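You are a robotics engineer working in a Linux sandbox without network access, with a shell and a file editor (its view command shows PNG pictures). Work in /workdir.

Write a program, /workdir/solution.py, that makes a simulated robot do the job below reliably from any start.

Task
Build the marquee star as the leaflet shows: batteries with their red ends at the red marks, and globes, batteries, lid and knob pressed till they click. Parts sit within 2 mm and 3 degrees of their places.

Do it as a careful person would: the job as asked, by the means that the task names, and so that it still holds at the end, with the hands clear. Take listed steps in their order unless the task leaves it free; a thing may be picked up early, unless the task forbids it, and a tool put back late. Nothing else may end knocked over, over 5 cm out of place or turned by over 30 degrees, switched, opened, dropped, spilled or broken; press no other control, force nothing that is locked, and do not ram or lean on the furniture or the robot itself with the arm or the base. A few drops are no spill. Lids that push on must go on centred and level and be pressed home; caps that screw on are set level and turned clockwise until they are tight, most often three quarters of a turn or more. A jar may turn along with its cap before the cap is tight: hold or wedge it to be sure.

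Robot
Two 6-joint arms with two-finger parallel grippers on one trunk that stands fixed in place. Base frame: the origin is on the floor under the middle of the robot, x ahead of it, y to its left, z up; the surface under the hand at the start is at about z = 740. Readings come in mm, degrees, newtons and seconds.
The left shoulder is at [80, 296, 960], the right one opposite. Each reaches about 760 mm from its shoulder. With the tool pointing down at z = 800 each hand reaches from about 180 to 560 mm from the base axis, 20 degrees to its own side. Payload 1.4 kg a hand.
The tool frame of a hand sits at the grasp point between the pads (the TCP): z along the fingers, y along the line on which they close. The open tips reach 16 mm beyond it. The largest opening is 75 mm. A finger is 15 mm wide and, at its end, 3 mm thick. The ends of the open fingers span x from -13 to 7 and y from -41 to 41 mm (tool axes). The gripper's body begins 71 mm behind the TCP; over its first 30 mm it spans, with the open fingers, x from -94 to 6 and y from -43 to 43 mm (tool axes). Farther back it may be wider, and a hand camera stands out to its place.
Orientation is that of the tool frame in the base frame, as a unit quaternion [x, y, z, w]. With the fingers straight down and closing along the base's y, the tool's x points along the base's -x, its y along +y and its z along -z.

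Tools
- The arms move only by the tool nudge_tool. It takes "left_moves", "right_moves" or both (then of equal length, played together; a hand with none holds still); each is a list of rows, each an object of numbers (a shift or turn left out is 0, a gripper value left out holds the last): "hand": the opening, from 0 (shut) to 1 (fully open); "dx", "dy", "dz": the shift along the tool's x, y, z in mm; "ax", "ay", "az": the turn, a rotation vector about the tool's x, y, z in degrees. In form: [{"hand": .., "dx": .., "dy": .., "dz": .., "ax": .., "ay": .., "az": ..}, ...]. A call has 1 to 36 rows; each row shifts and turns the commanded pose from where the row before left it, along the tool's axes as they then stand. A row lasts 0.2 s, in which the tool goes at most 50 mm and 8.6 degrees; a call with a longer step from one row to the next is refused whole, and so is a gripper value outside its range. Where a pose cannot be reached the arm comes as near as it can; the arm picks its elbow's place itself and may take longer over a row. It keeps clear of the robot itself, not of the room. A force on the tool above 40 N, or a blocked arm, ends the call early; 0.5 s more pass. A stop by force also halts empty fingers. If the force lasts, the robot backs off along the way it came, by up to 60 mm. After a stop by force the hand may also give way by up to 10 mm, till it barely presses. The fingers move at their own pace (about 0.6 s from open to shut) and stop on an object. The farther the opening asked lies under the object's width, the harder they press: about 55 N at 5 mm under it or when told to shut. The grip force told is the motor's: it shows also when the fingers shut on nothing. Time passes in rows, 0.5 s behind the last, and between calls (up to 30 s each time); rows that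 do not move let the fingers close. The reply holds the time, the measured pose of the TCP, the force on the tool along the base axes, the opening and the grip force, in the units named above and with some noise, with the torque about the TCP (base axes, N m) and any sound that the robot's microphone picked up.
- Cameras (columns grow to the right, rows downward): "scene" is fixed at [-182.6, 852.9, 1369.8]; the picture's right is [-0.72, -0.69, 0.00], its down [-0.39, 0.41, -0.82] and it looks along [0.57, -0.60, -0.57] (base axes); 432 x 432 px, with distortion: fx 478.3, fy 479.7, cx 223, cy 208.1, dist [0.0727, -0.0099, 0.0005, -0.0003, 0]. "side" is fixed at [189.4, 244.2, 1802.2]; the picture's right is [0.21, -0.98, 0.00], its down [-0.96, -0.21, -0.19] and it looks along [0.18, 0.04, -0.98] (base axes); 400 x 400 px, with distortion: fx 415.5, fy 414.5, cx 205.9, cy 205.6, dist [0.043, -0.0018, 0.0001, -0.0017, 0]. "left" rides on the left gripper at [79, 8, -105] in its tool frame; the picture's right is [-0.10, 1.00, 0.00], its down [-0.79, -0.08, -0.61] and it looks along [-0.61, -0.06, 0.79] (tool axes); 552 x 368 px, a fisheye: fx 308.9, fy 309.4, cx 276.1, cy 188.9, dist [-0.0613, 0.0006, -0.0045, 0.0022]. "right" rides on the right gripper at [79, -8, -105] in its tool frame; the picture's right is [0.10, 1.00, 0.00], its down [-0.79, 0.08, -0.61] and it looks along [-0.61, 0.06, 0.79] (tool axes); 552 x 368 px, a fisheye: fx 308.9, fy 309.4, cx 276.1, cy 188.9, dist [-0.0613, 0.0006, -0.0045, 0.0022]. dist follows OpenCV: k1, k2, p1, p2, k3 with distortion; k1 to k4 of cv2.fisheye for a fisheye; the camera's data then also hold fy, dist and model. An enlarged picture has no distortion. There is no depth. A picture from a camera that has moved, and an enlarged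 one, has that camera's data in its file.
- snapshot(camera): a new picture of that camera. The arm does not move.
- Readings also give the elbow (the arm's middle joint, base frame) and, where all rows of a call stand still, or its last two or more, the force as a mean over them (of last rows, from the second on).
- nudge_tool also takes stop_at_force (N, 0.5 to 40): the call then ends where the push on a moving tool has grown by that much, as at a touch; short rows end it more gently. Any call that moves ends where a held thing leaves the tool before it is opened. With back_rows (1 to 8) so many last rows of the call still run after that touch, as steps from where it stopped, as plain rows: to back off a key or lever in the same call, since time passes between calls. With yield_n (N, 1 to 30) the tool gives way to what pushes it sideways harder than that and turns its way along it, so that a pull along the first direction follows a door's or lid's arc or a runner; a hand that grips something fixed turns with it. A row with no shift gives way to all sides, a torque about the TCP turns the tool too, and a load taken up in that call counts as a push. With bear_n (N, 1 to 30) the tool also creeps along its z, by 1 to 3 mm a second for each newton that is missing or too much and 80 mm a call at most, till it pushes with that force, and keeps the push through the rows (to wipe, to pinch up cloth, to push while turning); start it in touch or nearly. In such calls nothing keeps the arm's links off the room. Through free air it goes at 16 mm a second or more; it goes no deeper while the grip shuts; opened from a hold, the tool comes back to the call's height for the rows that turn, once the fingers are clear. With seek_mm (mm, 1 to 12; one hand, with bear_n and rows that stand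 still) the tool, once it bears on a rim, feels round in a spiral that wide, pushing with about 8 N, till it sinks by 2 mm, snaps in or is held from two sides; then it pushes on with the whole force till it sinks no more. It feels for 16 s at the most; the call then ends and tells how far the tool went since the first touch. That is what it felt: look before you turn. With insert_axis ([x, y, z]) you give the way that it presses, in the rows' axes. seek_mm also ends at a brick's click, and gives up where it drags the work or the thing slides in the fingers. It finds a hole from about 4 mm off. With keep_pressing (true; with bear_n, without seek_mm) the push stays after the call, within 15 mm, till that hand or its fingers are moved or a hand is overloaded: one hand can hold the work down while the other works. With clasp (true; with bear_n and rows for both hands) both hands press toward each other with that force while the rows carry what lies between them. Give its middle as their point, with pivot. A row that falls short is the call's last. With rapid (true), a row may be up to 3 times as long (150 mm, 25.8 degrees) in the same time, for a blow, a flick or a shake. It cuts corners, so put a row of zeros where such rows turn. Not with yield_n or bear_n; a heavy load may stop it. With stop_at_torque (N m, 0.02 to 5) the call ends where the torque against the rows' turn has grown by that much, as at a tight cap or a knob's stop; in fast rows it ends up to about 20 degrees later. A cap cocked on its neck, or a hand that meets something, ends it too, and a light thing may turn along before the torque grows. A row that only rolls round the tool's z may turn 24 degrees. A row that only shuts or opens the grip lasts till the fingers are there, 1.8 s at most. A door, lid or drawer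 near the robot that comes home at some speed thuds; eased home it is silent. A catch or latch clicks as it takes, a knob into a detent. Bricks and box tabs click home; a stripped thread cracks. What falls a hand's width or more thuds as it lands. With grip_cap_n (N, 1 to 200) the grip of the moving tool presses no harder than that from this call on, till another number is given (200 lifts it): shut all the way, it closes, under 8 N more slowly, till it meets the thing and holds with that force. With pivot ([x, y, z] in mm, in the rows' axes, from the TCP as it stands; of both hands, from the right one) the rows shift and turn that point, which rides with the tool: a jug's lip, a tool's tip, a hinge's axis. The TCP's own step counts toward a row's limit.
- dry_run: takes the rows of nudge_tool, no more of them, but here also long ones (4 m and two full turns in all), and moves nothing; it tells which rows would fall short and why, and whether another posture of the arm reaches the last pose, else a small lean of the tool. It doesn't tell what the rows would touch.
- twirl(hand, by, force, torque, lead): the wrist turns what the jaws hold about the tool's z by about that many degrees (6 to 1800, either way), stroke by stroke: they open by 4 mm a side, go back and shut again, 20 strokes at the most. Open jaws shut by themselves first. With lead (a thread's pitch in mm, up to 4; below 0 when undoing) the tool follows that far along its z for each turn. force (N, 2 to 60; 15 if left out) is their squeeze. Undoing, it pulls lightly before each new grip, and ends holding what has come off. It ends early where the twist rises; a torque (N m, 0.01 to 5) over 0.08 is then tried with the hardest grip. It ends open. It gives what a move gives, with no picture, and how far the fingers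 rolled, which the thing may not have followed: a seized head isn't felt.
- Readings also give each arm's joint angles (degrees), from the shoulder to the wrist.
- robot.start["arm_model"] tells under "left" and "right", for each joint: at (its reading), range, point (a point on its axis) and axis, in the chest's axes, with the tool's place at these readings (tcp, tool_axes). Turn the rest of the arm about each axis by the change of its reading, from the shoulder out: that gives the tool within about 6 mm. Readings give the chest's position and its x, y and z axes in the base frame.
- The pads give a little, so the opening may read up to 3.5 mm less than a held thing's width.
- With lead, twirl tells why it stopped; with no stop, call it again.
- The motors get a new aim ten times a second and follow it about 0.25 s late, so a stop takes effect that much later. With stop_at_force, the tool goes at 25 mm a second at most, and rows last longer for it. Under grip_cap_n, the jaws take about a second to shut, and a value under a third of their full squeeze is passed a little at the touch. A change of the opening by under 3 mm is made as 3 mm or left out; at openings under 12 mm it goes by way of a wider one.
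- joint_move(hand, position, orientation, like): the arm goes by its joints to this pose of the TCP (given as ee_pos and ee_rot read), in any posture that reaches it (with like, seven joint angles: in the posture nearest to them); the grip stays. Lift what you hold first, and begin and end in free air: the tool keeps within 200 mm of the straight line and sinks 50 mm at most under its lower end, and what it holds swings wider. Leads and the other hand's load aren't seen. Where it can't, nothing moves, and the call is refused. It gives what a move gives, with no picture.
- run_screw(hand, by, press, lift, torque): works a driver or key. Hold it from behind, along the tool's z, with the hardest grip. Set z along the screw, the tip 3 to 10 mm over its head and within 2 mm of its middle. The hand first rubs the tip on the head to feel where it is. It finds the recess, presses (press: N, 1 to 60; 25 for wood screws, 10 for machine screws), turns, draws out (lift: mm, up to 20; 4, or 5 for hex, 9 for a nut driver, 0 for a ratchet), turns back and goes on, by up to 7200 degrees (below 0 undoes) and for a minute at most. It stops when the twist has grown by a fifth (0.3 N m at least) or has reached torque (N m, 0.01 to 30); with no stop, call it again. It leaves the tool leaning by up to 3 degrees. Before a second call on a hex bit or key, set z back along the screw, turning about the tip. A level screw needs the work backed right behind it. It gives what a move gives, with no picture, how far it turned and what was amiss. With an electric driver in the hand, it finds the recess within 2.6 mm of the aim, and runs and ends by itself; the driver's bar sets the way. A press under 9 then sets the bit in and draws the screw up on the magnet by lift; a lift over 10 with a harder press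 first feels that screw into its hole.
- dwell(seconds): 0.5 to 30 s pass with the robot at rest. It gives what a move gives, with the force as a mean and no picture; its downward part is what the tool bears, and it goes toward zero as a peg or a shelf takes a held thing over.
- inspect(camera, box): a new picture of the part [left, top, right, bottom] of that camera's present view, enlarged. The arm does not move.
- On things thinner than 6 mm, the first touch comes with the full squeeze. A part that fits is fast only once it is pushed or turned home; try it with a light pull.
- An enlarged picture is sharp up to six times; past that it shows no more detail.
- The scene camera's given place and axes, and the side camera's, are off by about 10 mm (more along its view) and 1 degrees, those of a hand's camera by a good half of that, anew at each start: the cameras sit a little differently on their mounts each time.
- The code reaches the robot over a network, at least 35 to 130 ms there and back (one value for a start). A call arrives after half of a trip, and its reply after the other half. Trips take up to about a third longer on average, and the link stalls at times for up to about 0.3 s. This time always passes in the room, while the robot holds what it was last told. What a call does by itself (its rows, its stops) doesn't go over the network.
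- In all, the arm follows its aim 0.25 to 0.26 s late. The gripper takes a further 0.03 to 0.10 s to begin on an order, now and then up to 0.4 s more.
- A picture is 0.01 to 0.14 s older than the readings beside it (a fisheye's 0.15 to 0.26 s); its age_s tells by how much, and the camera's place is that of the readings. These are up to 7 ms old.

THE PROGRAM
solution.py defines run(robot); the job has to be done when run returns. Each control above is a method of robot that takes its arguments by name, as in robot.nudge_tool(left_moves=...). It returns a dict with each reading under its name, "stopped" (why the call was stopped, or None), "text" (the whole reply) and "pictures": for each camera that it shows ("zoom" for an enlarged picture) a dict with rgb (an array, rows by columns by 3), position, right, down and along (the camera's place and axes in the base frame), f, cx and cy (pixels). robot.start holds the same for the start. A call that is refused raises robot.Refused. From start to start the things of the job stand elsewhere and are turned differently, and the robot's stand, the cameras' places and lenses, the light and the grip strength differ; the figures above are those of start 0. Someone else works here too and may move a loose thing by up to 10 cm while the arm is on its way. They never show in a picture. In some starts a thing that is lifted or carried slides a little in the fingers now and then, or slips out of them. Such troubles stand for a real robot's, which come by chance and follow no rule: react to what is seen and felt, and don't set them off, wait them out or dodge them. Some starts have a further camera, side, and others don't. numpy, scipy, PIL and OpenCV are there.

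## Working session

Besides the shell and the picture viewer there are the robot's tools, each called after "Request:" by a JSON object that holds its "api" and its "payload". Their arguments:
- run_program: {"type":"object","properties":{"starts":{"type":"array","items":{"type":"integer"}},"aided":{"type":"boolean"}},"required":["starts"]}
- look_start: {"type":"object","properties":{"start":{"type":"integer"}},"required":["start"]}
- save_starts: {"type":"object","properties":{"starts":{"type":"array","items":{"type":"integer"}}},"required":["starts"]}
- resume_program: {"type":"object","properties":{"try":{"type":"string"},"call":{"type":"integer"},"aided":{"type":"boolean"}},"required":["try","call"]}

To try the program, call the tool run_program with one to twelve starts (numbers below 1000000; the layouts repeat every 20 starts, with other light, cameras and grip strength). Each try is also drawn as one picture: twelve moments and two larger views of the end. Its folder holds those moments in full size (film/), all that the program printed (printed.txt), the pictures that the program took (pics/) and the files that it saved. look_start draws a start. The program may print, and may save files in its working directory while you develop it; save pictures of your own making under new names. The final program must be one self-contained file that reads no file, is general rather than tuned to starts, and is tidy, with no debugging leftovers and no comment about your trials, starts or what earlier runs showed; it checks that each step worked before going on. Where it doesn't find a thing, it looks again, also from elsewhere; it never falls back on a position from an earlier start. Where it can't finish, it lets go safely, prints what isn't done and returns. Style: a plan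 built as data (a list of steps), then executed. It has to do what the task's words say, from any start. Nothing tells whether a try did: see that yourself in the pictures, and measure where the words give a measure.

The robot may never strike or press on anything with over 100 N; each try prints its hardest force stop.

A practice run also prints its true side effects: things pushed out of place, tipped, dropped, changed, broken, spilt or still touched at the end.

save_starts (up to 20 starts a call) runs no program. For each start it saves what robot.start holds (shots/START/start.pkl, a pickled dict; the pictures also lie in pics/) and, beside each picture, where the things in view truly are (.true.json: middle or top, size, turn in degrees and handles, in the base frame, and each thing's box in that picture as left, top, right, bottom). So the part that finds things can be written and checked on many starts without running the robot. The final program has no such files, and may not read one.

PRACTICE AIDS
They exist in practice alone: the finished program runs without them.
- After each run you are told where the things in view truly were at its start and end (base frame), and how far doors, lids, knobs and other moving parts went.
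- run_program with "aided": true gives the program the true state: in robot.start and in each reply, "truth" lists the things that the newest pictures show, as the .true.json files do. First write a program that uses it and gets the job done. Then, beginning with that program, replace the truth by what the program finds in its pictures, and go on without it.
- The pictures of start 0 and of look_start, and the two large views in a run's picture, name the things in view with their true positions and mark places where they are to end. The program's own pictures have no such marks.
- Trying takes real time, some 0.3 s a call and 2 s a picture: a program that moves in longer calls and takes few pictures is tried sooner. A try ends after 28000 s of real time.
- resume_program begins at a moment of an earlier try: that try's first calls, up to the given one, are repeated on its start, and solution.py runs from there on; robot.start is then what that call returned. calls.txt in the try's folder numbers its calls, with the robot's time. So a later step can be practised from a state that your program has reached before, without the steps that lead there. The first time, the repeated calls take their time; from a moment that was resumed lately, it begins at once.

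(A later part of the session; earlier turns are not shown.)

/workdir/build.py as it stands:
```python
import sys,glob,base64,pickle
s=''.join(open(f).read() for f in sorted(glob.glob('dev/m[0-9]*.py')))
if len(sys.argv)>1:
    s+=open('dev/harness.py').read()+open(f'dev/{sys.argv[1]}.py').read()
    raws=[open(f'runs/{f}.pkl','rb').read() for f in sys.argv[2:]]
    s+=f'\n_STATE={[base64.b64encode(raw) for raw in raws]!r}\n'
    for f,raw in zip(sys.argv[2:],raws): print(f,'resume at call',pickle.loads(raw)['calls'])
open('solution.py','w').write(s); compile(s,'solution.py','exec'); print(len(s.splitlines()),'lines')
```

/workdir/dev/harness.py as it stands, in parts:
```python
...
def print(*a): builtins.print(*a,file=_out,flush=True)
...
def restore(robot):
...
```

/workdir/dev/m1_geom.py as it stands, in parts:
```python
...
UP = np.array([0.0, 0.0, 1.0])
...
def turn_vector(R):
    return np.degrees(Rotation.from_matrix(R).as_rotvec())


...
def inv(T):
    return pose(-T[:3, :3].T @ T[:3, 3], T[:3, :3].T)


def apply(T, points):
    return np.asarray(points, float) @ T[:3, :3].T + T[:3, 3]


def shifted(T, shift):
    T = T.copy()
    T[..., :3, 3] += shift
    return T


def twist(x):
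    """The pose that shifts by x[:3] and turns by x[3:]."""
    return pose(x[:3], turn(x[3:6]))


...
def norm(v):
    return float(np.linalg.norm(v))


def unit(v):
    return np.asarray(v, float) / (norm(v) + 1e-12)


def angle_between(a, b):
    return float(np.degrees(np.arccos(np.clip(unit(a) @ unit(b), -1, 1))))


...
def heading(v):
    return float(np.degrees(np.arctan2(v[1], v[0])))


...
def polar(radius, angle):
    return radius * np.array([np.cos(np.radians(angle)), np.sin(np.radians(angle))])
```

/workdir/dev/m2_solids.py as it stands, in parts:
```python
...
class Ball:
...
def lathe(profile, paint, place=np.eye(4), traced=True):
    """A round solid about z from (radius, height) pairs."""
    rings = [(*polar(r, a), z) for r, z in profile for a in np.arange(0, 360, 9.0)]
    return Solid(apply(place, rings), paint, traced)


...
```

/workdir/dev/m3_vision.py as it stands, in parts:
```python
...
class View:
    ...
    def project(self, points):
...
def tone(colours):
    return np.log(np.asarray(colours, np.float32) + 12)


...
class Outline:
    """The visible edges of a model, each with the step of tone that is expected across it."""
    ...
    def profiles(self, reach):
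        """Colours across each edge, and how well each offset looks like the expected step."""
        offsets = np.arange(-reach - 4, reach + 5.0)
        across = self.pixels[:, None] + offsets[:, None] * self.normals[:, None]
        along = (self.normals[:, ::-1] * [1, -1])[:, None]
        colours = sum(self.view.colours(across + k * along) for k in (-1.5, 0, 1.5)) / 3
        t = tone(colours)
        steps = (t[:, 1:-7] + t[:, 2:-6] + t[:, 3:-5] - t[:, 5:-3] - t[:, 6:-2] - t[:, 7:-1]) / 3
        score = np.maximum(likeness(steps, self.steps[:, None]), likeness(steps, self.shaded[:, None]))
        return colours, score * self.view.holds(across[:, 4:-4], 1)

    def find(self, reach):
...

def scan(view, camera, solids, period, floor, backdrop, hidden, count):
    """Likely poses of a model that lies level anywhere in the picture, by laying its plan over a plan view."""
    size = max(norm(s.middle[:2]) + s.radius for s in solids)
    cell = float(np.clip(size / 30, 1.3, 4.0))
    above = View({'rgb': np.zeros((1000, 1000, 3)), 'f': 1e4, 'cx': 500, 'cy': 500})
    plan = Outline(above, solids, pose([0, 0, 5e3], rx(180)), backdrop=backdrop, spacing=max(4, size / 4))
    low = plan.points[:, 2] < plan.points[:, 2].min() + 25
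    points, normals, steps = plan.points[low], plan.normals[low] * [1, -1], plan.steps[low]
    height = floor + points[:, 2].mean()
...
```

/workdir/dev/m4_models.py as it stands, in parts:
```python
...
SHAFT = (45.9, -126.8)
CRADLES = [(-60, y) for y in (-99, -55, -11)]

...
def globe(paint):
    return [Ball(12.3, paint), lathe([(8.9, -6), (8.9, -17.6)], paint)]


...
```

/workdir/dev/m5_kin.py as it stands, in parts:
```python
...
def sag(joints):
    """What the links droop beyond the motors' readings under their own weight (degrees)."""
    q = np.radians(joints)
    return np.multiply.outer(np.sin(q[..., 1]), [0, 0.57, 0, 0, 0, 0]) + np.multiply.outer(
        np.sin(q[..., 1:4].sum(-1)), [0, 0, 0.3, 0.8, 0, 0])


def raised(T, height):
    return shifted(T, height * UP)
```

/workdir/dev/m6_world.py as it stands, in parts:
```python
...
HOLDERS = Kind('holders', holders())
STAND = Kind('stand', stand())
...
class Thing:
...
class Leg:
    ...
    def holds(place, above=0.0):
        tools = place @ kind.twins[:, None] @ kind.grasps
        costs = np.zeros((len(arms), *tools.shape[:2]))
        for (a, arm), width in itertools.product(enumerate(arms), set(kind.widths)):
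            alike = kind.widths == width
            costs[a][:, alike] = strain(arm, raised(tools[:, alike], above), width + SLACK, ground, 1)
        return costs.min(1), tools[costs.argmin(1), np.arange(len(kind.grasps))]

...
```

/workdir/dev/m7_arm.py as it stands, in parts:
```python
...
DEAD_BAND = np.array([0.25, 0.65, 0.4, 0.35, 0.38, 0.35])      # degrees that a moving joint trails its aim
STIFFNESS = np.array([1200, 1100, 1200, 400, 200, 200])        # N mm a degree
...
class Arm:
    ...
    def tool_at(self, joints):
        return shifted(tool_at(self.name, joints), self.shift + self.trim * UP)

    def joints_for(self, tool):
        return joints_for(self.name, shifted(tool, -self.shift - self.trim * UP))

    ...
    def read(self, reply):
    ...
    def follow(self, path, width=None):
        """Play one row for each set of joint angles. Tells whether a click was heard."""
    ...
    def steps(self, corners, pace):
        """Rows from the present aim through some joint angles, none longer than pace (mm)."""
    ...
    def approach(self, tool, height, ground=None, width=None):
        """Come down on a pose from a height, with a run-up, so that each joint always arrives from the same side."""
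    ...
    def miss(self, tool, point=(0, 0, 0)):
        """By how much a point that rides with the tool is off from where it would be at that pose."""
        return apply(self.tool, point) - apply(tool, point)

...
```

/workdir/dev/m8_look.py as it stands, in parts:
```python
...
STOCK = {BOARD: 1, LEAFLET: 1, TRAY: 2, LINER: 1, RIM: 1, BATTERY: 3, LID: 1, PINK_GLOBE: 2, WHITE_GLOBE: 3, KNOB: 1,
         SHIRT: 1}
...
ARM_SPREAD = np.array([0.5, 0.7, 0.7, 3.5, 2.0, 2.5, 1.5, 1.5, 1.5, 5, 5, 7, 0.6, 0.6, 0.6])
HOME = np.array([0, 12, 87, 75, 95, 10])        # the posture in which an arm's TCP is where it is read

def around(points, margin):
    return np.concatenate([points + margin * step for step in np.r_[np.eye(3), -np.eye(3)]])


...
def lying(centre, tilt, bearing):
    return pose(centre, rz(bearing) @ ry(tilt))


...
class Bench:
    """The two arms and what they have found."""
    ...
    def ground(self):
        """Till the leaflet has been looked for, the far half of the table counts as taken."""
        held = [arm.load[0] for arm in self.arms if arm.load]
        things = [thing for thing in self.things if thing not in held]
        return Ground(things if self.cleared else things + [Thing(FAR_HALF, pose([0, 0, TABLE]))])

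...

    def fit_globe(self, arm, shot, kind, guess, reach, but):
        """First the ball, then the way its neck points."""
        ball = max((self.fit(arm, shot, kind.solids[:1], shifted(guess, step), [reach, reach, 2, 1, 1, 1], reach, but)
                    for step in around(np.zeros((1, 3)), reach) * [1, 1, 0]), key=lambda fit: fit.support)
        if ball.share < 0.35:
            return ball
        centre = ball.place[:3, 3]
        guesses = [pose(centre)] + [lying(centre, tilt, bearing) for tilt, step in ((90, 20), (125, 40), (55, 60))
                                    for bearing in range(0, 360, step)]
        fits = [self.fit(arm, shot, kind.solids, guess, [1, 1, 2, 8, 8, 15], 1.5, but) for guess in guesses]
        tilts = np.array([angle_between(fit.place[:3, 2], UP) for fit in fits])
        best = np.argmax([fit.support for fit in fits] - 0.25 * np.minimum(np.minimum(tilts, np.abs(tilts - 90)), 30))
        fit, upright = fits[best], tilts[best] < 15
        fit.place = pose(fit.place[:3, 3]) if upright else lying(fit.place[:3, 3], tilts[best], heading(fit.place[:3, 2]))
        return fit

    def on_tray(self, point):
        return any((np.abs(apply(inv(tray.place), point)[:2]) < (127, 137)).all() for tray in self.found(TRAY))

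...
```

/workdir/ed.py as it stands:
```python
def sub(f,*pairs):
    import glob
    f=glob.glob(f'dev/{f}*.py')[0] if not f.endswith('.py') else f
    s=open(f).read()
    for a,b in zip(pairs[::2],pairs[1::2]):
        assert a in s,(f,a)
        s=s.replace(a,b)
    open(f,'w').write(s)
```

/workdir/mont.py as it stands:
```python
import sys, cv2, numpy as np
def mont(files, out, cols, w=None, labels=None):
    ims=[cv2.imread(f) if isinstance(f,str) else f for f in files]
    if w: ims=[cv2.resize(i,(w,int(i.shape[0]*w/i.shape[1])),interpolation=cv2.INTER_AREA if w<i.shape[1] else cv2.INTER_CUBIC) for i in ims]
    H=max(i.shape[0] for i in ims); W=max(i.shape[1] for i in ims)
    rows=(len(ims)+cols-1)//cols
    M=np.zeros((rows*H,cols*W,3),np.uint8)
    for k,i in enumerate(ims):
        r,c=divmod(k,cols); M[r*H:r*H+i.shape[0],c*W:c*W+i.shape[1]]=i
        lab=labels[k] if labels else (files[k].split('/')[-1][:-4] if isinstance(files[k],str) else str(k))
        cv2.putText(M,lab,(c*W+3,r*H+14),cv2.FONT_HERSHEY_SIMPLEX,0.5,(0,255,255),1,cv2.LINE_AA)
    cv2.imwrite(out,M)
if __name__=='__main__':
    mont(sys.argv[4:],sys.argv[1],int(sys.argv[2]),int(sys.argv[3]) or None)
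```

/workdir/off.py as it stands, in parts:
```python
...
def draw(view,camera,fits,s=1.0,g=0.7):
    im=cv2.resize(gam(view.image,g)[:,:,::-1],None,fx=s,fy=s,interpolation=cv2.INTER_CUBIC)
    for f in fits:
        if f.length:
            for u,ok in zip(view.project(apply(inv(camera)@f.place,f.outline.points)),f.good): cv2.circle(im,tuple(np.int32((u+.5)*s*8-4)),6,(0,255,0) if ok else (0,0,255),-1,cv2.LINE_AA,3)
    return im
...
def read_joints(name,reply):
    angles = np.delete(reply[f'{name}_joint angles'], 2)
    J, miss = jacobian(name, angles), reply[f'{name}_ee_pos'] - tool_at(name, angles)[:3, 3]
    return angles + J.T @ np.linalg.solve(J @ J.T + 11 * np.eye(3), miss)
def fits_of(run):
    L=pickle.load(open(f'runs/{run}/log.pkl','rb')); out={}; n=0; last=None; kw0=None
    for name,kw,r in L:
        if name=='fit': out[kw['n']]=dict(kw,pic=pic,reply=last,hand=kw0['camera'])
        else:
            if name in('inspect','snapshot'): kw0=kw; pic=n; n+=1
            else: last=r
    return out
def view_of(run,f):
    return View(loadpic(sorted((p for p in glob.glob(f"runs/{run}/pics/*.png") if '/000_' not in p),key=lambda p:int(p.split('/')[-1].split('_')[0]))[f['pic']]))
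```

```bash
cd /workdir && cat > t.py <<'EOF'
exec(open('off.py').read())
L=[x for x in pickle.load(open('runs/018_start3/log.pkl','rb')) if x[0]!='fit']
st=pickle.load(open('runs/013_start3/c1.pkl','rb'))
n=110; name='left'; cmd=None
a=st['arms'][0]; cmd=tool_at(name,a['aim']-sag(a['aim']))
def torques(name,q,r):
    T=tool_at(name,q); Ts=tool_at(name,q+0.01*np.eye(6)); d=np.radians(0.01)
    Jv=(Ts[:,:3,3]-T[:3,3])/d; Jw=np.array([np.radians(turn_vector(A[:3,:3]@T[:3,:3].T)) for A in Ts])/d
    F=np.array(r.get(name+'_mean force',r[name+'_wrist_force'])); M=1000*np.array(r[name+'_wrist_torque'])
    return -(Jv@F+Jw@M)
for nm,kw,r in L:
    n+=1
    if nm!='nudge_tool' or 'left_moves' not in kw: continue
    Q=[]
    for row in kw['left_moves']:
        cmd=cmd@twist(np.array([row[k] for k in('dx','dy','dz','ax','ay','az')])); Q.append(joints_for(name,cmd))
    Q=np.array(Q); q=read_joints(name,r)
    if 284<=n<=294 or 186<=n<=193 or 228<=n<=240:
        print(n,'lag',Q[-1]-q,'tau/k',torques(name,q,r)/STIFFNESS, 'raw',np.delete(r['left_joint angles'],2)-q)
        if len(Q)>10: print('    J3',np.round(Q[-10:,2]-Q[-1,2],2),'J4',np.round(Q[-10:,3]-Q[-1,3],2))
EOF
python3 t.py
```

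```text
186 lag [ 0.12  0.68 -0.86  0.66  0.14 -0.03] tau/k [ 0.17  0.24  0.19  0.27 -0.35  0.11] raw [ 0.01  0.    0.01  0.01 -0.    0.  ]
    J3 [-4.36 -4.37 -4.37 -2.72 -1.27 -0.83 -0.41  0.    0.    0.  ] J4 [5.29 5.29 5.29 3.44 1.68 1.11 0.55 0.   0.   0.  ]
188 lag [ 0.33  0.31 -0.95  0.59  0.37  0.27] tau/k [ 0.14  0.4   0.65  1.6  -0.24  0.58] raw [ 0.02 -0.   -0.02 -0.02 -0.   -0.  ]
    J3 [-1.94 -1.94 -1.06 -1.05 -1.04 -0.63 -0.25  0.    0.    0.  ] J4 [2.18 2.18 1.46 1.46 1.45 0.9  0.36 0.   0.   0.  ]
189 lag [ 0.36  0.77 -0.68  0.49  0.35  0.35] tau/k [ 0.04 -0.04 -0.16 -0.5  -0.16 -0.05] raw [-0.03  0.01  0.02  0.02  0.01  0.  ]
    J3 [-1.93 -1.93 -1.05 -1.05 -1.04 -0.64 -0.25  0.    0.    0.  ] J4 [2.17 2.17 1.46 1.45 1.45 0.9  0.36 0.   0.   0.  ]
190 lag [ 0.24  0.49  0.42 -0.39  0.26  0.22] tau/k [-0.12 -0.62 -1.03 -2.65  0.16 -0.8 ] raw [-0.    0.03  0.01 -0.01  0.   -0.  ]
    J3 [-1.93 -1.93 -1.05 -1.04 -1.04 -0.64 -0.25  0.    0.    0.  ] J4 [2.16 2.16 1.45 1.45 1.45 0.9  0.36 0.   0.   0.  ]
191 lag [ 0.19  0.36 -0.32  0.24  0.31  0.27] tau/k [ 0.13  0.35  0.31  0.48 -0.14  0.18] raw [-0.01 -0.01 -0.03 -0.03  0.   -0.01]
    J3 [-1.84 -1.84 -1.01 -1.01 -1.   -0.61 -0.24  0.    0.    0.  ] J4 [2.13 2.13 1.44 1.44 1.44 0.89 0.35 0.   0.   0.  ]
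192 lag [ 0.29  0.8  -0.18  0.    0.4   0.39] tau/k [-0.12 -0.11 -0.42 -1.28  0.45 -0.59] raw [ 0.05  0.03 -0.02 -0.04 -0.01 -0.  ]
    J3 [-1.87 -1.87 -1.02 -1.02 -1.01 -0.62 -0.24  0.    0.    0.  ] J4 [2.14 2.14 1.44 1.44 1.44 0.9  0.36 0.   0.   0.  ]
193 lag [ 0.27  1.08  1.56 -1.68  0.4   0.29] tau/k [ 0.42  3.07  1.91  1.73 -0.18  0.69] raw [ 0.03 -0.04 -0.03 -0.01 -0.01 -0.  ]
228 lag [ 0.29  0.95 -0.11 -0.12  0.38  0.64] tau/k [-0.03  0.41  0.15 -0.16  0.28  0.1 ] raw [ 0.01 -0.02 -0.03 -0.01 -0.01  0.  ]
    J3 [-1.45 -0.65 -0.65 -0.65 -0.48 -0.31 -0.15  0.    0.    0.  ] J4 [2.66 1.98 1.98 1.98 1.48 0.98 0.49 0.   0.   0.  ]
229 lag [ 0.28  0.97 -0.17 -0.09  0.38  0.24] tau/k [ 0.07  0.32  0.1  -0.12 -0.1   0.17] raw [-0.   -0.01  0.01  0.02 -0.   -0.  ]
230 lag [ 0.19 -0.56 -1.04  0.72  0.18  0.24] tau/k [ 0.09 -0.81 -0.43 -0.01 -0.41  0.27] raw [ 0.01 -0.02  0.    0.01 -0.01 -0.  ]
231 lag [ 0.24  1.16 -0.19 -0.03  0.29  0.51] tau/k [ 0.1   0.22  0.09 -0.08 -0.12  0.04] raw [-0.02 -0.01 -0.01  0.    0.01 -0.  ]
    J3 [-2.02 -2.02 -1.23 -1.24 -1.25 -0.82 -0.4   0.    0.    0.  ] J4 [2.34 2.34 1.68 1.68 1.69 1.12 0.56 0.   0.   0.  ]
234 lag [ 0.23  0.88 -0.03 -0.08  0.25  0.33] tau/k [ 0.   -0.04 -0.3  -0.98  0.01  0.25] raw [-0.02  0.02  0.01  0.01  0.01 -0.  ]
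    J3 [-3.09 -3.1  -3.1  -1.95 -0.92 -0.6  -0.29  0.    0.    0.  ] J4 [4.77 4.77 4.77 3.13 1.54 1.02 0.51 0.   0.   0.  ]
235 lag [ 0.36  0.73 -0.55  0.29  0.31  0.52] tau/k [ 0.19  0.34  0.38  0.68 -0.4   0.17] raw [ 0.02  0.03  0.01 -0.01 -0.01  0.  ]
    J3 [-1.62 -1.62 -0.81 -0.81 -0.81 -0.5  -0.19  0.    0.    0.  ] J4 [2.04 2.04 1.36 1.36 1.37 0.85 0.34 0.   0.   0.  ]
236 lag [ 0.34  0.83 -0.43  0.04  0.24  0.49] tau/k [ 0.16 -0.5  -0.99 -2.5  -0.28  0.52] raw [ 0.02 -0.02  0.02  0.04 -0.01  0.  ]
    J3 [-1.64 -1.64 -0.81 -0.82 -0.82 -0.5  -0.2   0.    0.    0.  ] J4 [2.05 2.05 1.36 1.37 1.37 0.85 0.34 0.   0.   0.  ]
238 lag [ 0.43  0.64  0.41 -0.4   0.48  0.65] tau/k [ 0.13  0.4   0.21  0.06 -0.41  0.25] raw [ 0.03 -0.03  0.    0.02 -0.01  0.  ]
    J3 [-1.62 -1.62 -0.81 -0.81 -0.82 -0.5  -0.2   0.    0.    0.  ] J4 [2.04 2.04 1.36 1.36 1.37 0.85 0.34 0.   0.   0.  ]
239 lag [ 0.37  0.82  0.21 -0.39  0.32  0.44] tau/k [-0.02  0.26  0.04 -0.34  0.04  0.21] raw [ 0.02 -0.03  0.01  0.03 -0.01  0.  ]
    J3 [-1.59 -1.59 -0.79 -0.8  -0.81 -0.49 -0.19  0.    0.    0.  ] J4 [2.02 2.02 1.35 1.36 1.36 0.85 0.34 0.   0.   0.  ]
240 lag [ 0.36  1.02  0.88 -1.33  0.32  0.44] tau/k [ 0.22  2.26  1.33  0.84 -0.26 -0.06] raw [-0.   -0.03 -0.01 -0.    0.   -0.  ]
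284 lag [ 0.35  1.27 -1.08  0.54  0.41  0.37] tau/k [ 0.13  0.46  0.42  0.78 -0.26  0.03] raw [ 0.01 -0.02 -0.    0.01 -0.01 -0.  ]
    J3 [-2.53 -2.53 -1.72 -1.73 -1.75 -1.14 -0.56  0.    0.    0.  ] J4 [2.56 2.56 1.88 1.89 1.9  1.26 0.62 0.   0.   0.  ]
287 lag [ 0.36  0.98 -2.1   0.85  0.23  0.4 ] tau/k [ 0.17  1.96  1.7   3.12  0.06 -0.74] raw [ 0.04 -0.02 -0.01 -0.   -0.01  0.  ]
    J3 [-5.93 -5.93 -5.92 -3.59 -1.64 -1.07 -0.52  0.    0.    0.  ] J4 [6.03 6.03 6.03 3.84 1.85 1.22 0.6  0.   0.   0.  ]
288 lag [ 0.41  1.91 -2.5   1.36  0.24  0.52] tau/k [-0.08  0.41  0.27  0.28  0.28  0.04] raw [-0.01  0.03  0.   -0.02  0.01  0.  ]
    J3 [-2.33 -2.33 -1.46 -1.46 -1.46 -0.89 -0.34  0.    0.    0.  ] J4 [2.34 2.34 1.63 1.64 1.64 1.01 0.4  0.   0.   0.  ]
289 lag [ 0.52  1.85 -2.04  0.82  0.51  0.59] tau/k [ 0.06 -0.13 -0.54 -1.97 -0.01  0.45] raw [-0.03  0.   -0.01 -0.01  0.01 -0.  ]
    J3 [-2.42 -2.42 -1.5  -1.5  -1.5  -0.91 -0.36  0.    0.    0.  ] J4 [2.38 2.38 1.65 1.66 1.66 1.03 0.41 0.   0.   0.  ]
290 lag [ 0.39  1.8  -3.18  1.54  0.26  0.66] tau/k [ 0.17  0.21  0.09 -0.05 -0.22  0.06] raw [-0.05  0.02  0.01  0.    0.02 -0.  ]
    J3 [-2.32 -2.32 -1.45 -1.46 -1.47 -0.9  -0.35  0.    0.    0.  ] J4 [2.33 2.33 1.63 1.64 1.65 1.02 0.4  0.   0.   0.  ]
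291 lag [ 0.24  1.99 -2.87  1.53  0.17  0.44] tau/k [ 0.14  0.51  0.45  0.85 -0.23 -0.14] raw [-0.05  0.04  0.03  0.01  0.02 -0.  ]
    J3 [-2.39 -2.39 -1.49 -1.51 -1.52 -0.92 -0.36  0.    0.    0.  ] J4 [2.36 2.36 1.65 1.66 1.67 1.03 0.41 0.   0.   0.  ]
293 lag [ 0.46  1.53 -2.1   0.87  0.43  0.53] tau/k [-0.07  0.45  0.51  1.22  0.24 -0.17] raw [ 0.02  0.04  0.02  0.   -0.01  0.  ]
    J3 [-2.47 -2.47 -1.53 -1.53 -1.54 -0.93 -0.36  0.    0.    0.  ] J4 [2.4  2.4  1.66 1.67 1.68 1.04 0.41 0.   0.   0.  ]
294 lag [ 0.46  2.   -1.09 -0.52  0.44  0.54] tau/k [ 0.3   3.84  2.6   3.27 -0.15 -0.67] raw [ 0.01 -0.01 -0.01 -0.01 -0.    0.  ]
```

```bash
cd /workdir && tail -n 45 dev/e3.py dev/e5.py dev/e6.py dev/x2.py | cut -c1-220
```

```text
==> dev/e3.py <==
def run(robot):
    b=Bot(robot); t0=time.time()
    def at(h,p,R=DOWN,**k):
        T=pose(p,R); print(ik(h,T),time.time()-t0); 
        if ok(h,T,1): b.go(h,T,**k); return True
    S=robot.start['pictures']['side']
    def shot(P,rad): b.call('inspect',camera='side',box=pinbox(S,P,rad)); print('pic',time.time()-t0)
    for h in ('left','right'):
        b.call('inspect',camera=h,box=[150,100,410,300])
    at('right',[250,-250,950])
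    F=ry(-90)@DOWN
    at('left',[520,290,950],ry(-45)@DOWN)
    at('left',[560,290,1000],F)
    shot([520,290,1000],60); shot([480,290,1000],150)
    at('left',[560,290,1000],F,hand=0.0,hold=4)
    shot([520,290,1000],60)
    at('left',[560,290,1000],F@rz(90),hand=0.3)
    shot([520,290,1000],60); shot([480,290,1000],150)
    at('left',[560,290,1000],F)
    # close view of the left fingers by the right camera
    at('left',[450,100,900],rz(-45)@ry(-45)@DOWN)
    at('left',[380,0,900],rz(-60)@ry(-80)@DOWN@rz(90))
    at('right',[360,-60,960],rz(30)@DOWN)
    zoom(b,'right',[375,10,900],50); b.call('snapshot',camera='right')
    at('left',[380,0,900],rz(-60)@ry(-80)@DOWN@rz(0))
    zoom(b,'right',[375,10,900],50)
    print('end',time.time()-t0)
    b.save()

==> dev/e5.py <==
def run(robot):
    b=Bot(robot); t0=time.time()
    tr={t['name']:t for t in robot.start['truth']}
    C=np.array(tr['star backboard']['centre'])
    h='left'
    b.go('right',pose([260,-380,960],DOWN))
    # fingers against the table
    b.go(h,pose([C[0]-170,C[1]+140,800],rz(0)@DOWN),hold=2)
    for w in (1,0.6,0.33,0.1):
        b.call('nudge_tool',left_moves=[{'hand':w}]+[{'dx':0}]*4)
        b.call('inspect',camera=h,box=[150,110,370,330])
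        if w==1: b.call('snapshot',camera=h)
    b.call('nudge_tool',left_moves=[{'hand':1}])
    T=pose(C+[-90,0,75],rz(-20)@ry(-10)@DOWN)
    b.go(h,T,hold=3)
    q0=ik(h,T); q=q0.copy()
    print('MARK',len(b.log))
    for j in range(6):
        for k in [1]*6+[-1]*12+[1]*8+[-2]:
            q[j]+=0.25*k
            b.go(h,fk(h,q),hold=1,quiet=True)
            if j in (0,4): zoom(b,h,C,120)
    print('MARK',len(b.log))
    # pressing on the table
    P=np.array([C[0]-40,C[1]+150,800.])
    b.go(h,pose(P+[0,0,30],DOWN),hand=0,hold=3)
    b.go(h,pose(P,DOWN),hold=3)
    for mode in ('stop','bear'):
        if mode=='stop':
            r=b.call('nudge_tool',left_moves=[{'dz':4}]*20,stop_at_force=6)
        else:
            r=b.call('nudge_tool',left_moves=[{'dx':0}]*25,bear_n=15)
        print(r['text'][:900])
        for k in range(8):
            r=b.call('nudge_tool',left_moves=[{'dz':1.5},{'dx':0},{'dx':0}])
            print(r['left_ee_pos'],r['left_wrist_force'],r['stopped'])
            if r['stopped']: break
        for k in range(8):
            r=b.call('nudge_tool',left_moves=[{'dz':-4},{'dx':0},{'dx':0}])
            print(r['left_ee_pos'],r['left_wrist_force'],r['stopped'])
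    print('end',time.time()-t0)
    b.save()

==> dev/e6.py <==
def path(b,h,qs,**kw):
    rows=[]
    for q in qs:
        T=fk(h,q); rows+=rows_between(b.cmd[h],T,n=1); b.cmd[h]=T
    return b.call('nudge_tool',**{h+'_moves':rows},**kw)
def run(robot):
    b=Bot(robot); t0=time.time()
    tr={t['name']:t for t in robot.start['truth']}
    C=np.array(tr['star backboard']['centre'])
    h='left'; rng=np.random.default_rng(1)
    b.go('right',pose([260,-380,960],DOWN))
    T=pose(C+[-30,0,65],rz(-20)@ry(-10)@DOWN)
    b.go(h,T,hold=3)
    D=np.array([.3,.75,.45,.45,.4,.4])
    for m in range(6):
        print('MARK',len(b.log))
        for k in range(9):
            Tt=T.copy(); Tt[:3,3]+=rng.uniform(-1.5,1.5,3); qt=ik(h,Tt)
            U=Tt.copy(); U[2,3]+=10; s=np.sign(qt-ik(h,U)); s[[0,4,5]]=1
            if m<3:
                n=(2,4,9)[m]; q1=qt-s*(2*D+0.7)
                qs=[q1,q1]+[q1+(qt-q1)*(i+1)/n for i in range(n)]+[qt]*2
            elif m<5:
                qs=[qt+s*D*a for a in ([2.2,-2,1.8,-1.6,1.4,-1.2,1,-.8] if m==3 else [3,-3,2.7,-2.7,2.4,-2.4,2.1,-2.1,1.8,-1.8,1.5,-1.5,1.2,-1.2,.9,-.9]) for _ in range(2 if m==3 else 1)]+[qt]*2
            else:
                U[2,3]+=15; qu=ik(h,U); s2=s*np.array([1,0,0,0,1,1]); q1=qu-s2*(2*D+0.7)
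                qs=[q1,q1,(q1+qu)/2,qu]+[qu+(qt-qu)*(i+1)/6 for i in range(6)]+[qt]*2
            path(b,h,qs)
            zoom(b,h,C,120)
    print('end',time.time()-t0)
    b.save()

==> dev/x2.py <==
def main(robot):
    import re
    b=Bench(robot); L,R=b.arms; b.use(None); data=[]
    def dry(arm,qs):
        aims=np.vstack([arm.aim,qs])
        rows=[dict(zip(('dx','dy','dz','ax','ay','az'),untwist(inv(a)@c).tolist())) for a,c in itertools.pairwise(tool_at(arm.name,aims))]
        return robot.dry_run(**{arm.name+'_moves':rows})['text']
    arm=L
    arm.travel(np.array([0,25,95,60,90,0.]),b.ground())
    for w in (16,75):
      arm.grip(w)
      for z in (768,820,870) if w==16 else (768,):
        for y in (-40,60,150,240,330,420):
            out=[]
            for yaw,lean in ((0,0),(-90,0),(90,0),(-45,0),(45,0),(-90,-25),(-150,0)):
                xs=np.arange(300,90,-7.0)
                qs=joints_for('left',np.array([pose([x,y,z],rz(yaw)@ry(lean)@DOWN) for x in xs]))
                okk=np.cumprod(arm.room(qs).min(1)>0)>0
                if okk.sum()<3: out.append('-'); continue
                qs=qs[okk]
                t=dry(arm,[*np.linspace(arm.aim,qs[0],6)[1:],*qs])
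                m=re.search(r'\(row (\d+): ([^;]*); short by ([\d.]+)',t) 
                if not m: out.append(f'<{xs[okk][-1]:.0f}'); data.append((w,z,y,yaw,lean,xs[okk][-1],False)); continue
                k=int(m.group(1))-6
                if k<=0: out.append('early'); continue
                x=xs[k]+min(7,float(m.group(3))); out.append(f'{x:.0f}'+('' if 'body' in t else m.group(2))); data.append((w,z,y,yaw,lean,x,True))
            print('w',w,'z',z,'y',y,out)
    pickle.dump(data,open('body.pkl','wb'))
```

```bash
cd /workdir && cat > dev/x3.py <<'EOF'
def main(robot):
    b=restore(robot); arm=b.arms[0]
    for q in ([29.66,60,45,65,95.3,38.],[15,35,75,70,90,20.]):
        tool=arm.tool_at(np.array(q)); print('tool',tool[:3,3],tool[:3,2])
        arm.approach(tool,9,b.ground())
        for name,heights,run,still in (('A',[8,5,2,0],.6,2),('B',[8,5,2,0],.6,7),('C',[8,0],.6,2),('D',np.arange(8,-1,-1.),.6,2),('E',[20,14,8,4,0],1.6,2),('F',[8,5,2,0],.6,0)):
            line=arm.joints_for(np.array([raised(tool,h) for h in heights])); side=np.where(line[-2]-line[-1]>1e-6,-1,1); lead=side*DEAD_BAND
            up=line[-1]-side*np.maximum(side*(line[-1]-line[0]),run); Q=[];P=[]
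            for k in range(8):
                path=arm.steps([up-lead],20)+[up-lead,up+lead,(up+line[0])/2+lead,*(line+lead)]+[line[-1]+lead]*still
                arm.follow(path); Q.append(arm.joints-line[-1]); P.append(arm.miss(tool))
            print(name,'mean',np.mean(Q,0),'sd',np.std(Q,0),'pos sd',np.std(P,0),'J3',np.array(Q)[:,2])
EOF
python3 build.py x3 013_start3/c1
```

```text
013_start3/c1 resume at call 110
1650 lines
```

Request:
{"api": "resume_program", "payload": {"try": "013_start3", "call": 110}}

```text
start 3: the program ran to its end; ended at 530 s after 98 calls; force stops 0; side effects: none; picture: runs/019_start3/film.png
truly, at the start (base frame, mm): star backboard middle [468.0, 95.0, 751.0], turned -90.0 degrees; glitter liner middle [477.0, 374.0, 781.0], turned -77.0 degrees; star rim middle [489.0, 380.0, 759.0], turned -124.0 degrees; white globe middle [608.0, -108.0, 758.0], turned 151.0 degrees; pink globe middle [589.0, -163.0, 758.0], turned 88.0 degrees; white globe middle [565.0, -358.0, 753.0], turned -13.0 degrees; white globe middle [553.0, -105.0, 758.0], turned 138.0 degrees; pink globe middle [528.0, -205.0, 758.0], turned -132.0 degrees; battery middle [396.0, -135.0, 760.0], turned -90.0 degrees; battery middle [440.0, -135.0, 760.0], turned -90.0 degrees; battery middle [484.0, -135.0, 760.0], turned -90.0 degrees; battery lid middle [404.0, -233.0, 755.0], turned 14.0 degrees; dimmer knob middle [472.0, -222.0, 754.0], turned 98.0 degrees; globe tray middle [495.0, -195.0, 749.0], turned -90.0 degrees; star tray middle [474.0, 374.0, 753.0], turned -82.0 degrees; marquee leaflet middle [757.0, 88.0, 873.0], turned -89.0 degrees
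truly, at the end (base frame, mm): star backboard middle [468.0, 95.0, 751.0], turned -90.0 degrees; glitter liner middle [486.0, 100.0, 760.0], turned 54.0 degrees; star rim middle [489.0, 380.0, 759.0], turned -124.0 degrees; white globe middle [608.0, -108.0, 758.0], turned 151.0 degrees; pink globe middle [589.0, -163.0, 758.0], turned 88.0 degrees; white globe middle [565.0, -358.0, 753.0], turned -13.0 degrees; white globe middle [553.0, -105.0, 758.0], turned 138.0 degrees; pink globe middle [528.0, -205.0, 758.0], turned -132.0 degrees; battery middle [396.0, -135.0, 760.0], turned -90.0 degrees; battery middle [440.0, -135.0, 760.0], turned -90.0 degrees; battery middle [484.0, -135.0, 760.0], turned -90.0 degrees; battery lid middle [404.0, -233.0, 755.0], turned 14.0 degrees; dimmer knob middle [472.0, -222.0, 754.0], turned 98.0 degrees; star tray middle [474.0, 374.0, 753.0], turned -82.0 degrees; marquee leaflet middle [757.0, 88.0, 873.0], turned -89.0 degrees; globe tray middle [495.0, -195.0, 749.0], turned -90.0 degrees
```

```bash
cd /workdir && cat runs/$(ls runs | tail -1)/out.txt
```

```text
restored, off 4.992338560704524
tool [514.91  37.56 838.31] [ 0.2  -0.01 -0.98]
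A mean [ 0.09  0.04 -0.44  0.65  0.14  0.13] sd [0.08 0.28 0.57 0.3  0.14 0.15] pos sd [1.43 0.42 3.55] J3 [-0.74 -0.74 -1.03 -1.07 -0.63  0.05  0.67 -0.01]
B mean [ 0.13 -0.55  0.3   0.42 -0.01  0.21] sd [0.07 0.16 0.54 0.28 0.1  0.07] pos sd [1.11 0.47 1.88] J3 [-0.54 -0.44  0.47  0.76  0.37  0.45  0.17  1.17]
C mean [ 0.21 -0.66  0.4   0.5   0.01  0.41] sd [0.1  0.28 0.69 0.38 0.12 0.13] pos sd [0.91 0.82 1.33] J3 [ 0.83  0.58  1.88  0.06 -0.02 -0.21 -0.44  0.49]
D mean [ 0.42 -1.09  1.46  0.09  0.05  0.72] sd [0.09 0.39 0.55 0.32 0.06 0.17] pos sd [0.76 0.57 2.17] J3 [1.05 0.67 1.47 1.49 1.63 0.94 1.96 2.48]
E mean [ 0.45 -1.66  3.04 -0.95 -0.01  0.67] sd [0.07 0.14 0.56 0.34 0.11 0.1 ] pos sd [1.15 0.94 3.36] J3 [2.56 2.55 3.16 4.15 2.68 3.74 2.77 2.67]
F mean [ 0.49 -2.17  3.5  -1.07  0.1   0.75] sd [0.05 0.13 0.6  0.31 0.11 0.15] pos sd [1.21 0.61 2.41] J3 [2.97 3.63 3.58 3.17 2.47 4.44 4.2  3.55]
tool [442.56 186.28 904.74] [ 0.  0. -1.]
A mean [-0.1   0.04 -0.29  0.2  -0.08 -0.23] sd [0.09 0.17 0.37 0.31 0.08 0.15] pos sd [0.55 0.43 0.95] J3 [-0.08 -0.25 -0.88 -0.4   0.33 -0.77 -0.17 -0.08]
B mean [-0.28  0.05 -0.22  0.12 -0.2  -0.43] sd [0.06 0.14 0.26 0.22 0.11 0.16] pos sd [0.44 0.48 0.57] J3 [-0.12 -0.01 -0.57 -0.26  0.01 -0.19  0.07 -0.67]
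C mean [-0.33  0.07 -0.17  0.07 -0.17 -0.45] sd [0.07 0.16 0.32 0.24 0.07 0.06] pos sd [0.49 0.5  1.1 ] J3 [ 0.28 -0.71 -0.46 -0.33  0.2  -0.18  0.11 -0.27]
D mean [-0.23 -0.11  0.23 -0.13 -0.34 -0.55] sd [0.12 0.14 0.4  0.35 0.05 0.08] pos sd [0.65 0.71 1.22] J3 [ 0.43 -0.34 -0.17  0.59  0.35  0.71 -0.3   0.53]
E mean [-0.1  -0.3   0.55 -0.37 -0.48 -0.31] sd [0.06 0.16 0.34 0.22 0.1  0.07] pos sd [0.66 0.4  0.65] J3 [ 1.03  0.51  0.3  -0.06  0.82  0.3   0.89  0.6 ]
F mean [-0.11 -0.03  0.13 -0.22 -0.43 -0.39] sd [0.1  0.18 0.27 0.18 0.08 0.1 ] pos sd [0.55 0.47 0.45] J3 [ 0.14  0.03  0.34  0.22  0.3   0.52 -0.39 -0.15]
real 223.78519654273987 cpu 1.187613279
```

```bash
cd /workdir && python3 - <<'EOF'
exec(open('ed.py').read())
sub('m3','''        return colours, score * self.view.holds(across[:, 4:-4], 1)
''','''        unrest = np.linalg.norm(t[:, 8:] - t[:, 6:-2], axis=-1) / (np.linalg.norm(steps, axis=-1) + 0.05)
        return colours, score / (1 + unrest ** 2) * self.view.holds(across[:, 4:-4], 1)
''',
'''def scan(view''','''def neck_lengths(view, centre, axes):
    """For each way that the axis of a globe may point, how much of its neck's outline the picture shows (mm)."""
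    sight, scale = unit(centre), view.focal[0] / norm(centre)
    across = np.cross(axes, sight)
    across /= np.linalg.norm(across, axis=1)[:, None] + 1e-9
    outward = np.cross(axes, across) * -np.sign(axes @ sight)[:, None]
    side = [(depth, NECK, 0) for depth in np.arange(8, NECK_END, 1.5)]
    shape = np.array([*side, *((NECK_END, *polar(NECK, a)) for a in range(0, 181, 10)), *(side[::-1] * np.array([1, -1, 1]))])
    points = centre + shape @ np.stack([-axes, across, outward], 1)
    pixels = view.project(points)
    along, middles = np.diff(pixels, axis=1), (pixels[:, 1:] + pixels[:, :-1]) / 2
    lengths = np.linalg.norm(along, axis=-1) + 1e-9
    beyond = np.linalg.norm(np.cross(points[:, 1:] + points[:, :-1], sight), axis=-1) / (
        (points[:, 1:] + points[:, :-1]) @ sight) * norm(centre) > BALL + 0.7
    tones = cv2.GaussianBlur(tone(view.image), (0, 0), max(0.8, 0.3 * scale))
    grid = middles.astype(np.float32)
    dx, dy = (cv2.remap(cv2.Sobel(tones, -1, *order, scale=max(0.35, scale / 8)), grid, None, cv2.INTER_LINEAR)
              for order in ((1, 0), (0, 1)))
    step = np.linalg.norm(dx * along[..., 1:] - dy * along[..., :1], axis=-1) / lengths
    step *= (step / (np.sqrt((dx ** 2 + dy ** 2).sum(-1)) + 0.01)) ** 4
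    return ((step / (step + 0.08) - 0.3) * lengths * beyond).sum(1) / scale


def scan(view''')
sub('m4',"return [Ball(12.3, paint), lathe([(8.9, -6), (8.9, -17.6)], paint)]","return [Ball(BALL, paint), lathe([(NECK, -6), (NECK, -NECK_END)], paint)]",
"CRADLES =","BALL, NECK, NECK_END = 12.3, 8.9, 17.6\nCRADLES =")
s=open('dev/m8_look.py').read()
a=s.index("    def fit_globe"); b=s.index("    def on_tray")
s=s[:a]+'''    def fit_globe(self, arm, shot, kind, guess, reach, but):
        """First the ball, then the way its neck points: most likely it stands upright or lies on its side."""
        fit = max((self.fit(arm, shot, kind.solids[:1], shifted(guess, step), [reach, reach, 3, 1, 1, 1], reach, but)
                   for step in around(np.zeros((1, 3)), reach) * [1, 1, 0]), key=lambda fit: fit.support)
        view, camera = shot
        evidence = neck_lengths(view, apply(inv(camera), fit.place[:3, 3]), AXES @ camera[:3, :3])
        best = np.argmax(evidence - 0.25 * np.minimum(np.minimum(2 * TILTS, np.abs(TILTS - 90)), 24) - 3 * (TILTS % 75 > 12) * (TILTS < 75))
        note(f'neck {evidence[best]:.1f} tilt {TILTS[best]} bearing {BEARINGS[best]} upright {evidence[0]:.1f} max {evidence.max():.1f} at {TILTS[evidence.argmax()]} {BEARINGS[evidence.argmax()]}')
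        fit.place = lying(fit.place[:3, 3], TILTS[best] * (TILTS[best] > 15), BEARINGS[best])
        return fit

'''+s[b:]
s=s.replace("HOME = np","TILTS, BEARINGS = np.mgrid[0:160:3, 0:360:3].reshape(2, -1)\nAXES = Rotation.from_euler('yz', np.c_[TILTS, BEARINGS], degrees=True).apply(UP)\nHOME = np")
open('dev/m8_look.py','w').write(s)
EOF
cat > tg.py <<'EOF'
exec(open('off.py').read())
def note(t,**k): msg.append(t)
K={k.name:k for k in [*STOCK,HOLDERS,STAND]}; ims=[]
for run,ck in (('018_start3','c2'),('017_start0','c3'),('013_start0','c0'),('013_start3','c0'),('013_start5','c0'),('013_start16','c0')):
    st=pickle.load(open(f'runs/{run}/{ck}.pkl','rb')); b=Bench.__new__(Bench)
    b.things=[Thing(K[n],p) for n,p,s in st['things'] if 'globe' not in n]; last=None
    for n,f in fits_of(run).items():
        if not ('globe' in f['text'] and f['text'].startswith(('sight','confirm'))) or f['pic']==last or 'False' in f['text']: continue
        last=f['pic']; v=view_of(run,f); arm=[a for a in st['arms'] if a['name']==f['hand']][0]
        class A: tool=f['camera']@inv(arm['mount']); width=f['reply'][f['hand']+'_width'] if f['reply'] else 75
        kind=PINK_GLOBE if 'pink' in f['text'] else WHITE_GLOBE; msg=[]; t0=time.time()
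        F=b.fit_globe(A,(v,f['camera']),kind,shifted(f['place'],[1,1,0]),5,[])
        print(len(ims),run[:3],n,'%.2f'%F.share,F.place[:3,3],'old',f['place'][:3,3],'t%.0f b%.0f'%(angle_between(f['place'][:3,2],UP),heading(f['place'][:3,2])%360),msg[0][5:],'%.1fs'%(time.time()-t0))
        if F.length: F.outline=Outline(v,kind.solids,inv(f['camera'])@F.place); F.good=np.ones(len(F.outline),bool)
        im=draw(v,f['camera'],[F]); c=v.project(apply(inv(f['camera']),F.place[:3,3])); r=int(24*v.focal[0]/norm(F.place[:3,3]-f['camera'][:3,3]))
        im=cv2.resize(cv2.getRectSubPix(im,(2*r,2*r),tuple(map(float,c))),(200,200),interpolation=cv2.INTER_AREA); cv2.putText(im,str(len(ims)),(2,16),0,0.6,(0,255,255),2); ims.append(im)
ims+=[ims[0]*0]*(-len(ims)%9)
cv2.imwrite('v/a.png',np.vstack([np.hstack(ims[i:i+9]) for i in range(0,len(ims),9)]))
EOF
python3 tg.py
```

```text
0 018 8 0.32 [ 559.12 -103.15  755.11] old [ 557.74 -101.78  757.32] t92 b49 12.7 tilt 87 bearing 132 upright 2.0 max 12.7 at 87 132 0.1s
1 018 9 0.82 [ 564.57 -361.18  754.54] old [ 565.95 -357.81  754.05] t131 b148 24.8 tilt 90 bearing 336 upright 9.4 max 25.1 at 93 336 0.1s
2 018 10 0.81 [ 577.21 -358.97  754.87] old [ 565.42 -357.79  750.93] t99 b158 13.1 tilt 141 bearing 135 upright -1.8 max 13.1 at 141 135 0.1s
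3 018 11 0.86 [ 577.04 -365.45  747.08] old [ 566.57 -358.43  749.94] t83 b162 13.6 tilt 99 bearing 342 upright -1.5 max 13.6 at 99 342 0.2s
4 018 12 0.81 [ 556.54 -356.16  754.98] old [ 565.45 -358.35  754.06] t87 b159 17.2 tilt 87 bearing 333 upright 8.4 max 19.9 at 120 153 0.1s
5 018 14 0.26 [470.78 -90.6  752.47] old [467.15 -93.3  759.09] t80 b303 7.2 tilt 90 bearing 90 upright -3.2 max 10.0 at 147 15 0.1s
6 018 15 0.25 [472.42 -97.93 764.83] old [468.81 -91.04 758.86] t91 b303 6.0 tilt 90 bearing 354 upright 0.0 max 8.1 at 81 357 0.1s
7 018 16 0.17 [ 470.04 -102.5   757.16] old [469.24 -92.63 758.28] t76 b302 9.4 tilt 156 bearing 303 upright -10.4 max 9.4 at 156 303 0.1s
8 018 17 0.88 [ 475.98 -101.09  760.41] old [469.07 -92.   758.05] t55 b302 3.7 tilt 90 bearing 138 upright -1.4 max 6.4 at 63 303 0.1s
9 018 18 0.27 [473.04 -98.04 753.97] old [469.43 -92.37 758.12] t75 b302 18.1 tilt 138 bearing 96 upright 4.7 max 18.1 at 138 96 0.1s
10 018 20 0.20 [451.45 -79.36 763.68] old [460.51 -84.19 763.83] t0 b0 8.6 tilt 150 bearing 276 upright -8.3 max 8.6 at 150 276 0.1s
11 018 30 0.08 [ 529.16 -213.41  760.71] old [ 526.97 -202.83  757.4 ] t90 b138 8.2 tilt 99 bearing 306 upright -8.3 max 8.2 at 99 306 0.1s
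12 018 32 0.00 [351.26  -5.79 756.66] old [350.26 -11.79 756.66] t55 b177 5.5 tilt 90 bearing 303 upright -4.6 max 5.7 at 87 306 0.1s
13 018 40 0.41 [ 599.87 -157.87  763.89] old [ 594.84 -162.28  757.53] t93 b358 12.5 tilt 117 bearing 357 upright -0.3 max 12.5 at 117 357 0.2s
14 018 42 0.00 [ 464.96 -179.36  757.88] old [ 458.96 -180.36  757.88] t90 b90 -2.1 tilt 90 bearing 342 upright -9.7 max 1.8 at 45 81 0.1s
15 018 44 0.00 [364.65 -17.87 755.24] old [363.65 -18.87 755.24] t0 b0 -0.8 tilt 90 bearing 177 upright -6.1 max 0.3 at 117 189 0.1s
16 017 1 0.77 [553.24 -67.93 750.95] old [552.84 -68.26 751.32] t94 b218 10.9 tilt 93 bearing 42 upright 6.2 max 11.5 at 96 42 0.2s
17 017 4 0.91 [452.43 -72.44 767.8 ] old [452.71 -72.95 767.27] t0 b0 16.7 tilt 0 bearing 24 upright 16.7 max 17.9 at 3 96 0.1s
18 017 15 0.74 [455.06  -3.74 761.01] old [455.75  -4.18 759.95] t92 b332 21.3 tilt 90 bearing 333 upright -0.0 max 21.6 at 93 333 0.2s
19 017 16 0.03 [442.95   2.51 757.69] old [446.37  -4.   758.29] t92 b332 3.9 tilt 90 bearing 324 upright -4.0 max 3.9 at 90 324 0.1s
20 013 30 0.77 [457.16   3.43 758.62] old [458.72  -0.83 755.2 ] t86 b334 37.5 tilt 90 bearing 333 upright 11.3 max 37.5 at 90 333 0.1s
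21 013 31 0.78 [512.74  49.94 758.56] old [514.18  47.74 756.81] t88 b104 24.6 tilt 90 bearing 105 upright 5.1 max 24.8 at 93 102 0.1s
22 013 32 0.85 [475.67  49.48 756.7 ] old [480.59  39.92 748.22] t128 b279 25.6 tilt 87 bearing 297 upright 20.8 max 25.6 at 87 297 0.1s
23 013 33 0.81 [501.49 130.24 760.12] old [501.95 129.77 759.38] t92 b54 26.8 tilt 93 bearing 54 upright 0.6 max 27.0 at 105 42 0.1s
24 013 34 0.86 [554.79 -60.78 757.97] old [555.78 -62.99 756.48] t93 b217 31.3 tilt 90 bearing 210 upright 5.2 max 31.8 at 93 216 0.1s
25 013 29 0.76 [ 524.59 -197.52  760.48] old [ 523.86 -196.87  761.37] t88 b139 21.5 tilt 90 bearing 138 upright 6.3 max 21.5 at 90 138 0.1s
26 013 30 0.73 [ 589.64 -158.22  760.04] old [ 589.23 -157.97  760.45] t92 b357 22.1 tilt 93 bearing 357 upright 5.5 max 22.1 at 93 357 0.1s
27 013 34 0.78 [ 556.1  -103.95  760.74] old [ 555.41 -103.97  761.92] t85 b50 25.6 tilt 90 bearing 48 upright 7.3 max 25.6 at 90 48 0.2s
28 013 36 0.76 [ 607.36 -107.1   763.07] old [ 606.21 -107.21  764.5 ] t83 b64 22.2 tilt 87 bearing 63 upright 1.9 max 22.2 at 87 63 0.2s
29 013 43 0.81 [ 564.47 -359.88  756.44] old [ 563.99 -360.12  756.97] t119 b159 16.4 tilt 132 bearing 147 upright 7.4 max 16.4 at 132 147 0.1s
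30 013 29 1.00 [480.3  -52.34 759.79] old [480.6  -52.94 759.19] t95 b123 35.1 tilt 96 bearing 123 upright 2.3 max 35.2 at 99 123 0.1s
31 013 34 0.75 [ 445.03 -203.82  755.76] old [ 444.96 -203.83  755.94] t93 b9 22.7 tilt 90 bearing 9 upright 4.4 max 23.3 at 96 9 0.2s
32 013 38 0.79 [ 399.58 -137.5   756.11] old [ 398.72 -138.33  758.05] t86 b111 21.9 tilt 90 bearing 111 upright 6.6 max 22.3 at 87 111 0.2s
33 013 51 0.71 [ 566.47 -176.47  748.65] old [ 565.85 -175.41  749.73] t86 b271 35.1 tilt 84 bearing 270 upright 13.2 max 35.1 at 84 270 0.1s
34 013 28 0.77 [403.73 -11.74 758.94] old [403.92 -12.24 758.63] t88 b356 43.8 tilt 87 bearing 357 upright 11.3 max 43.8 at 87 357 0.1s
35 013 33 0.84 [ 442.95 -124.86  759.82] old [ 442.69 -124.82  760.15] t89 b154 17.5 tilt 90 bearing 153 upright 6.0 max 17.5 at 90 153 0.1s
36 013 34 0.74 [ 372.46 -113.71  759.74] old [ 371.88 -113.7   760.97] t82 b8 21.6 tilt 90 bearing 9 upright 5.9 max 21.7 at 87 9 0.2s
37 013 35 0.96 [370.72 -73.82 764.19] old [370.55 -73.86 764.56] t0 b0 12.4 tilt 0 bearing 87 upright 12.4 max 12.4 at 0 87 0.1s
38 013 41 0.79 [ 405.08 -228.72  758.72] old [ 405.09 -228.69  758.6 ] t92 b356 27.2 tilt 90 bearing 357 upright 0.0 max 28.0 at 93 357 0.2s
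```

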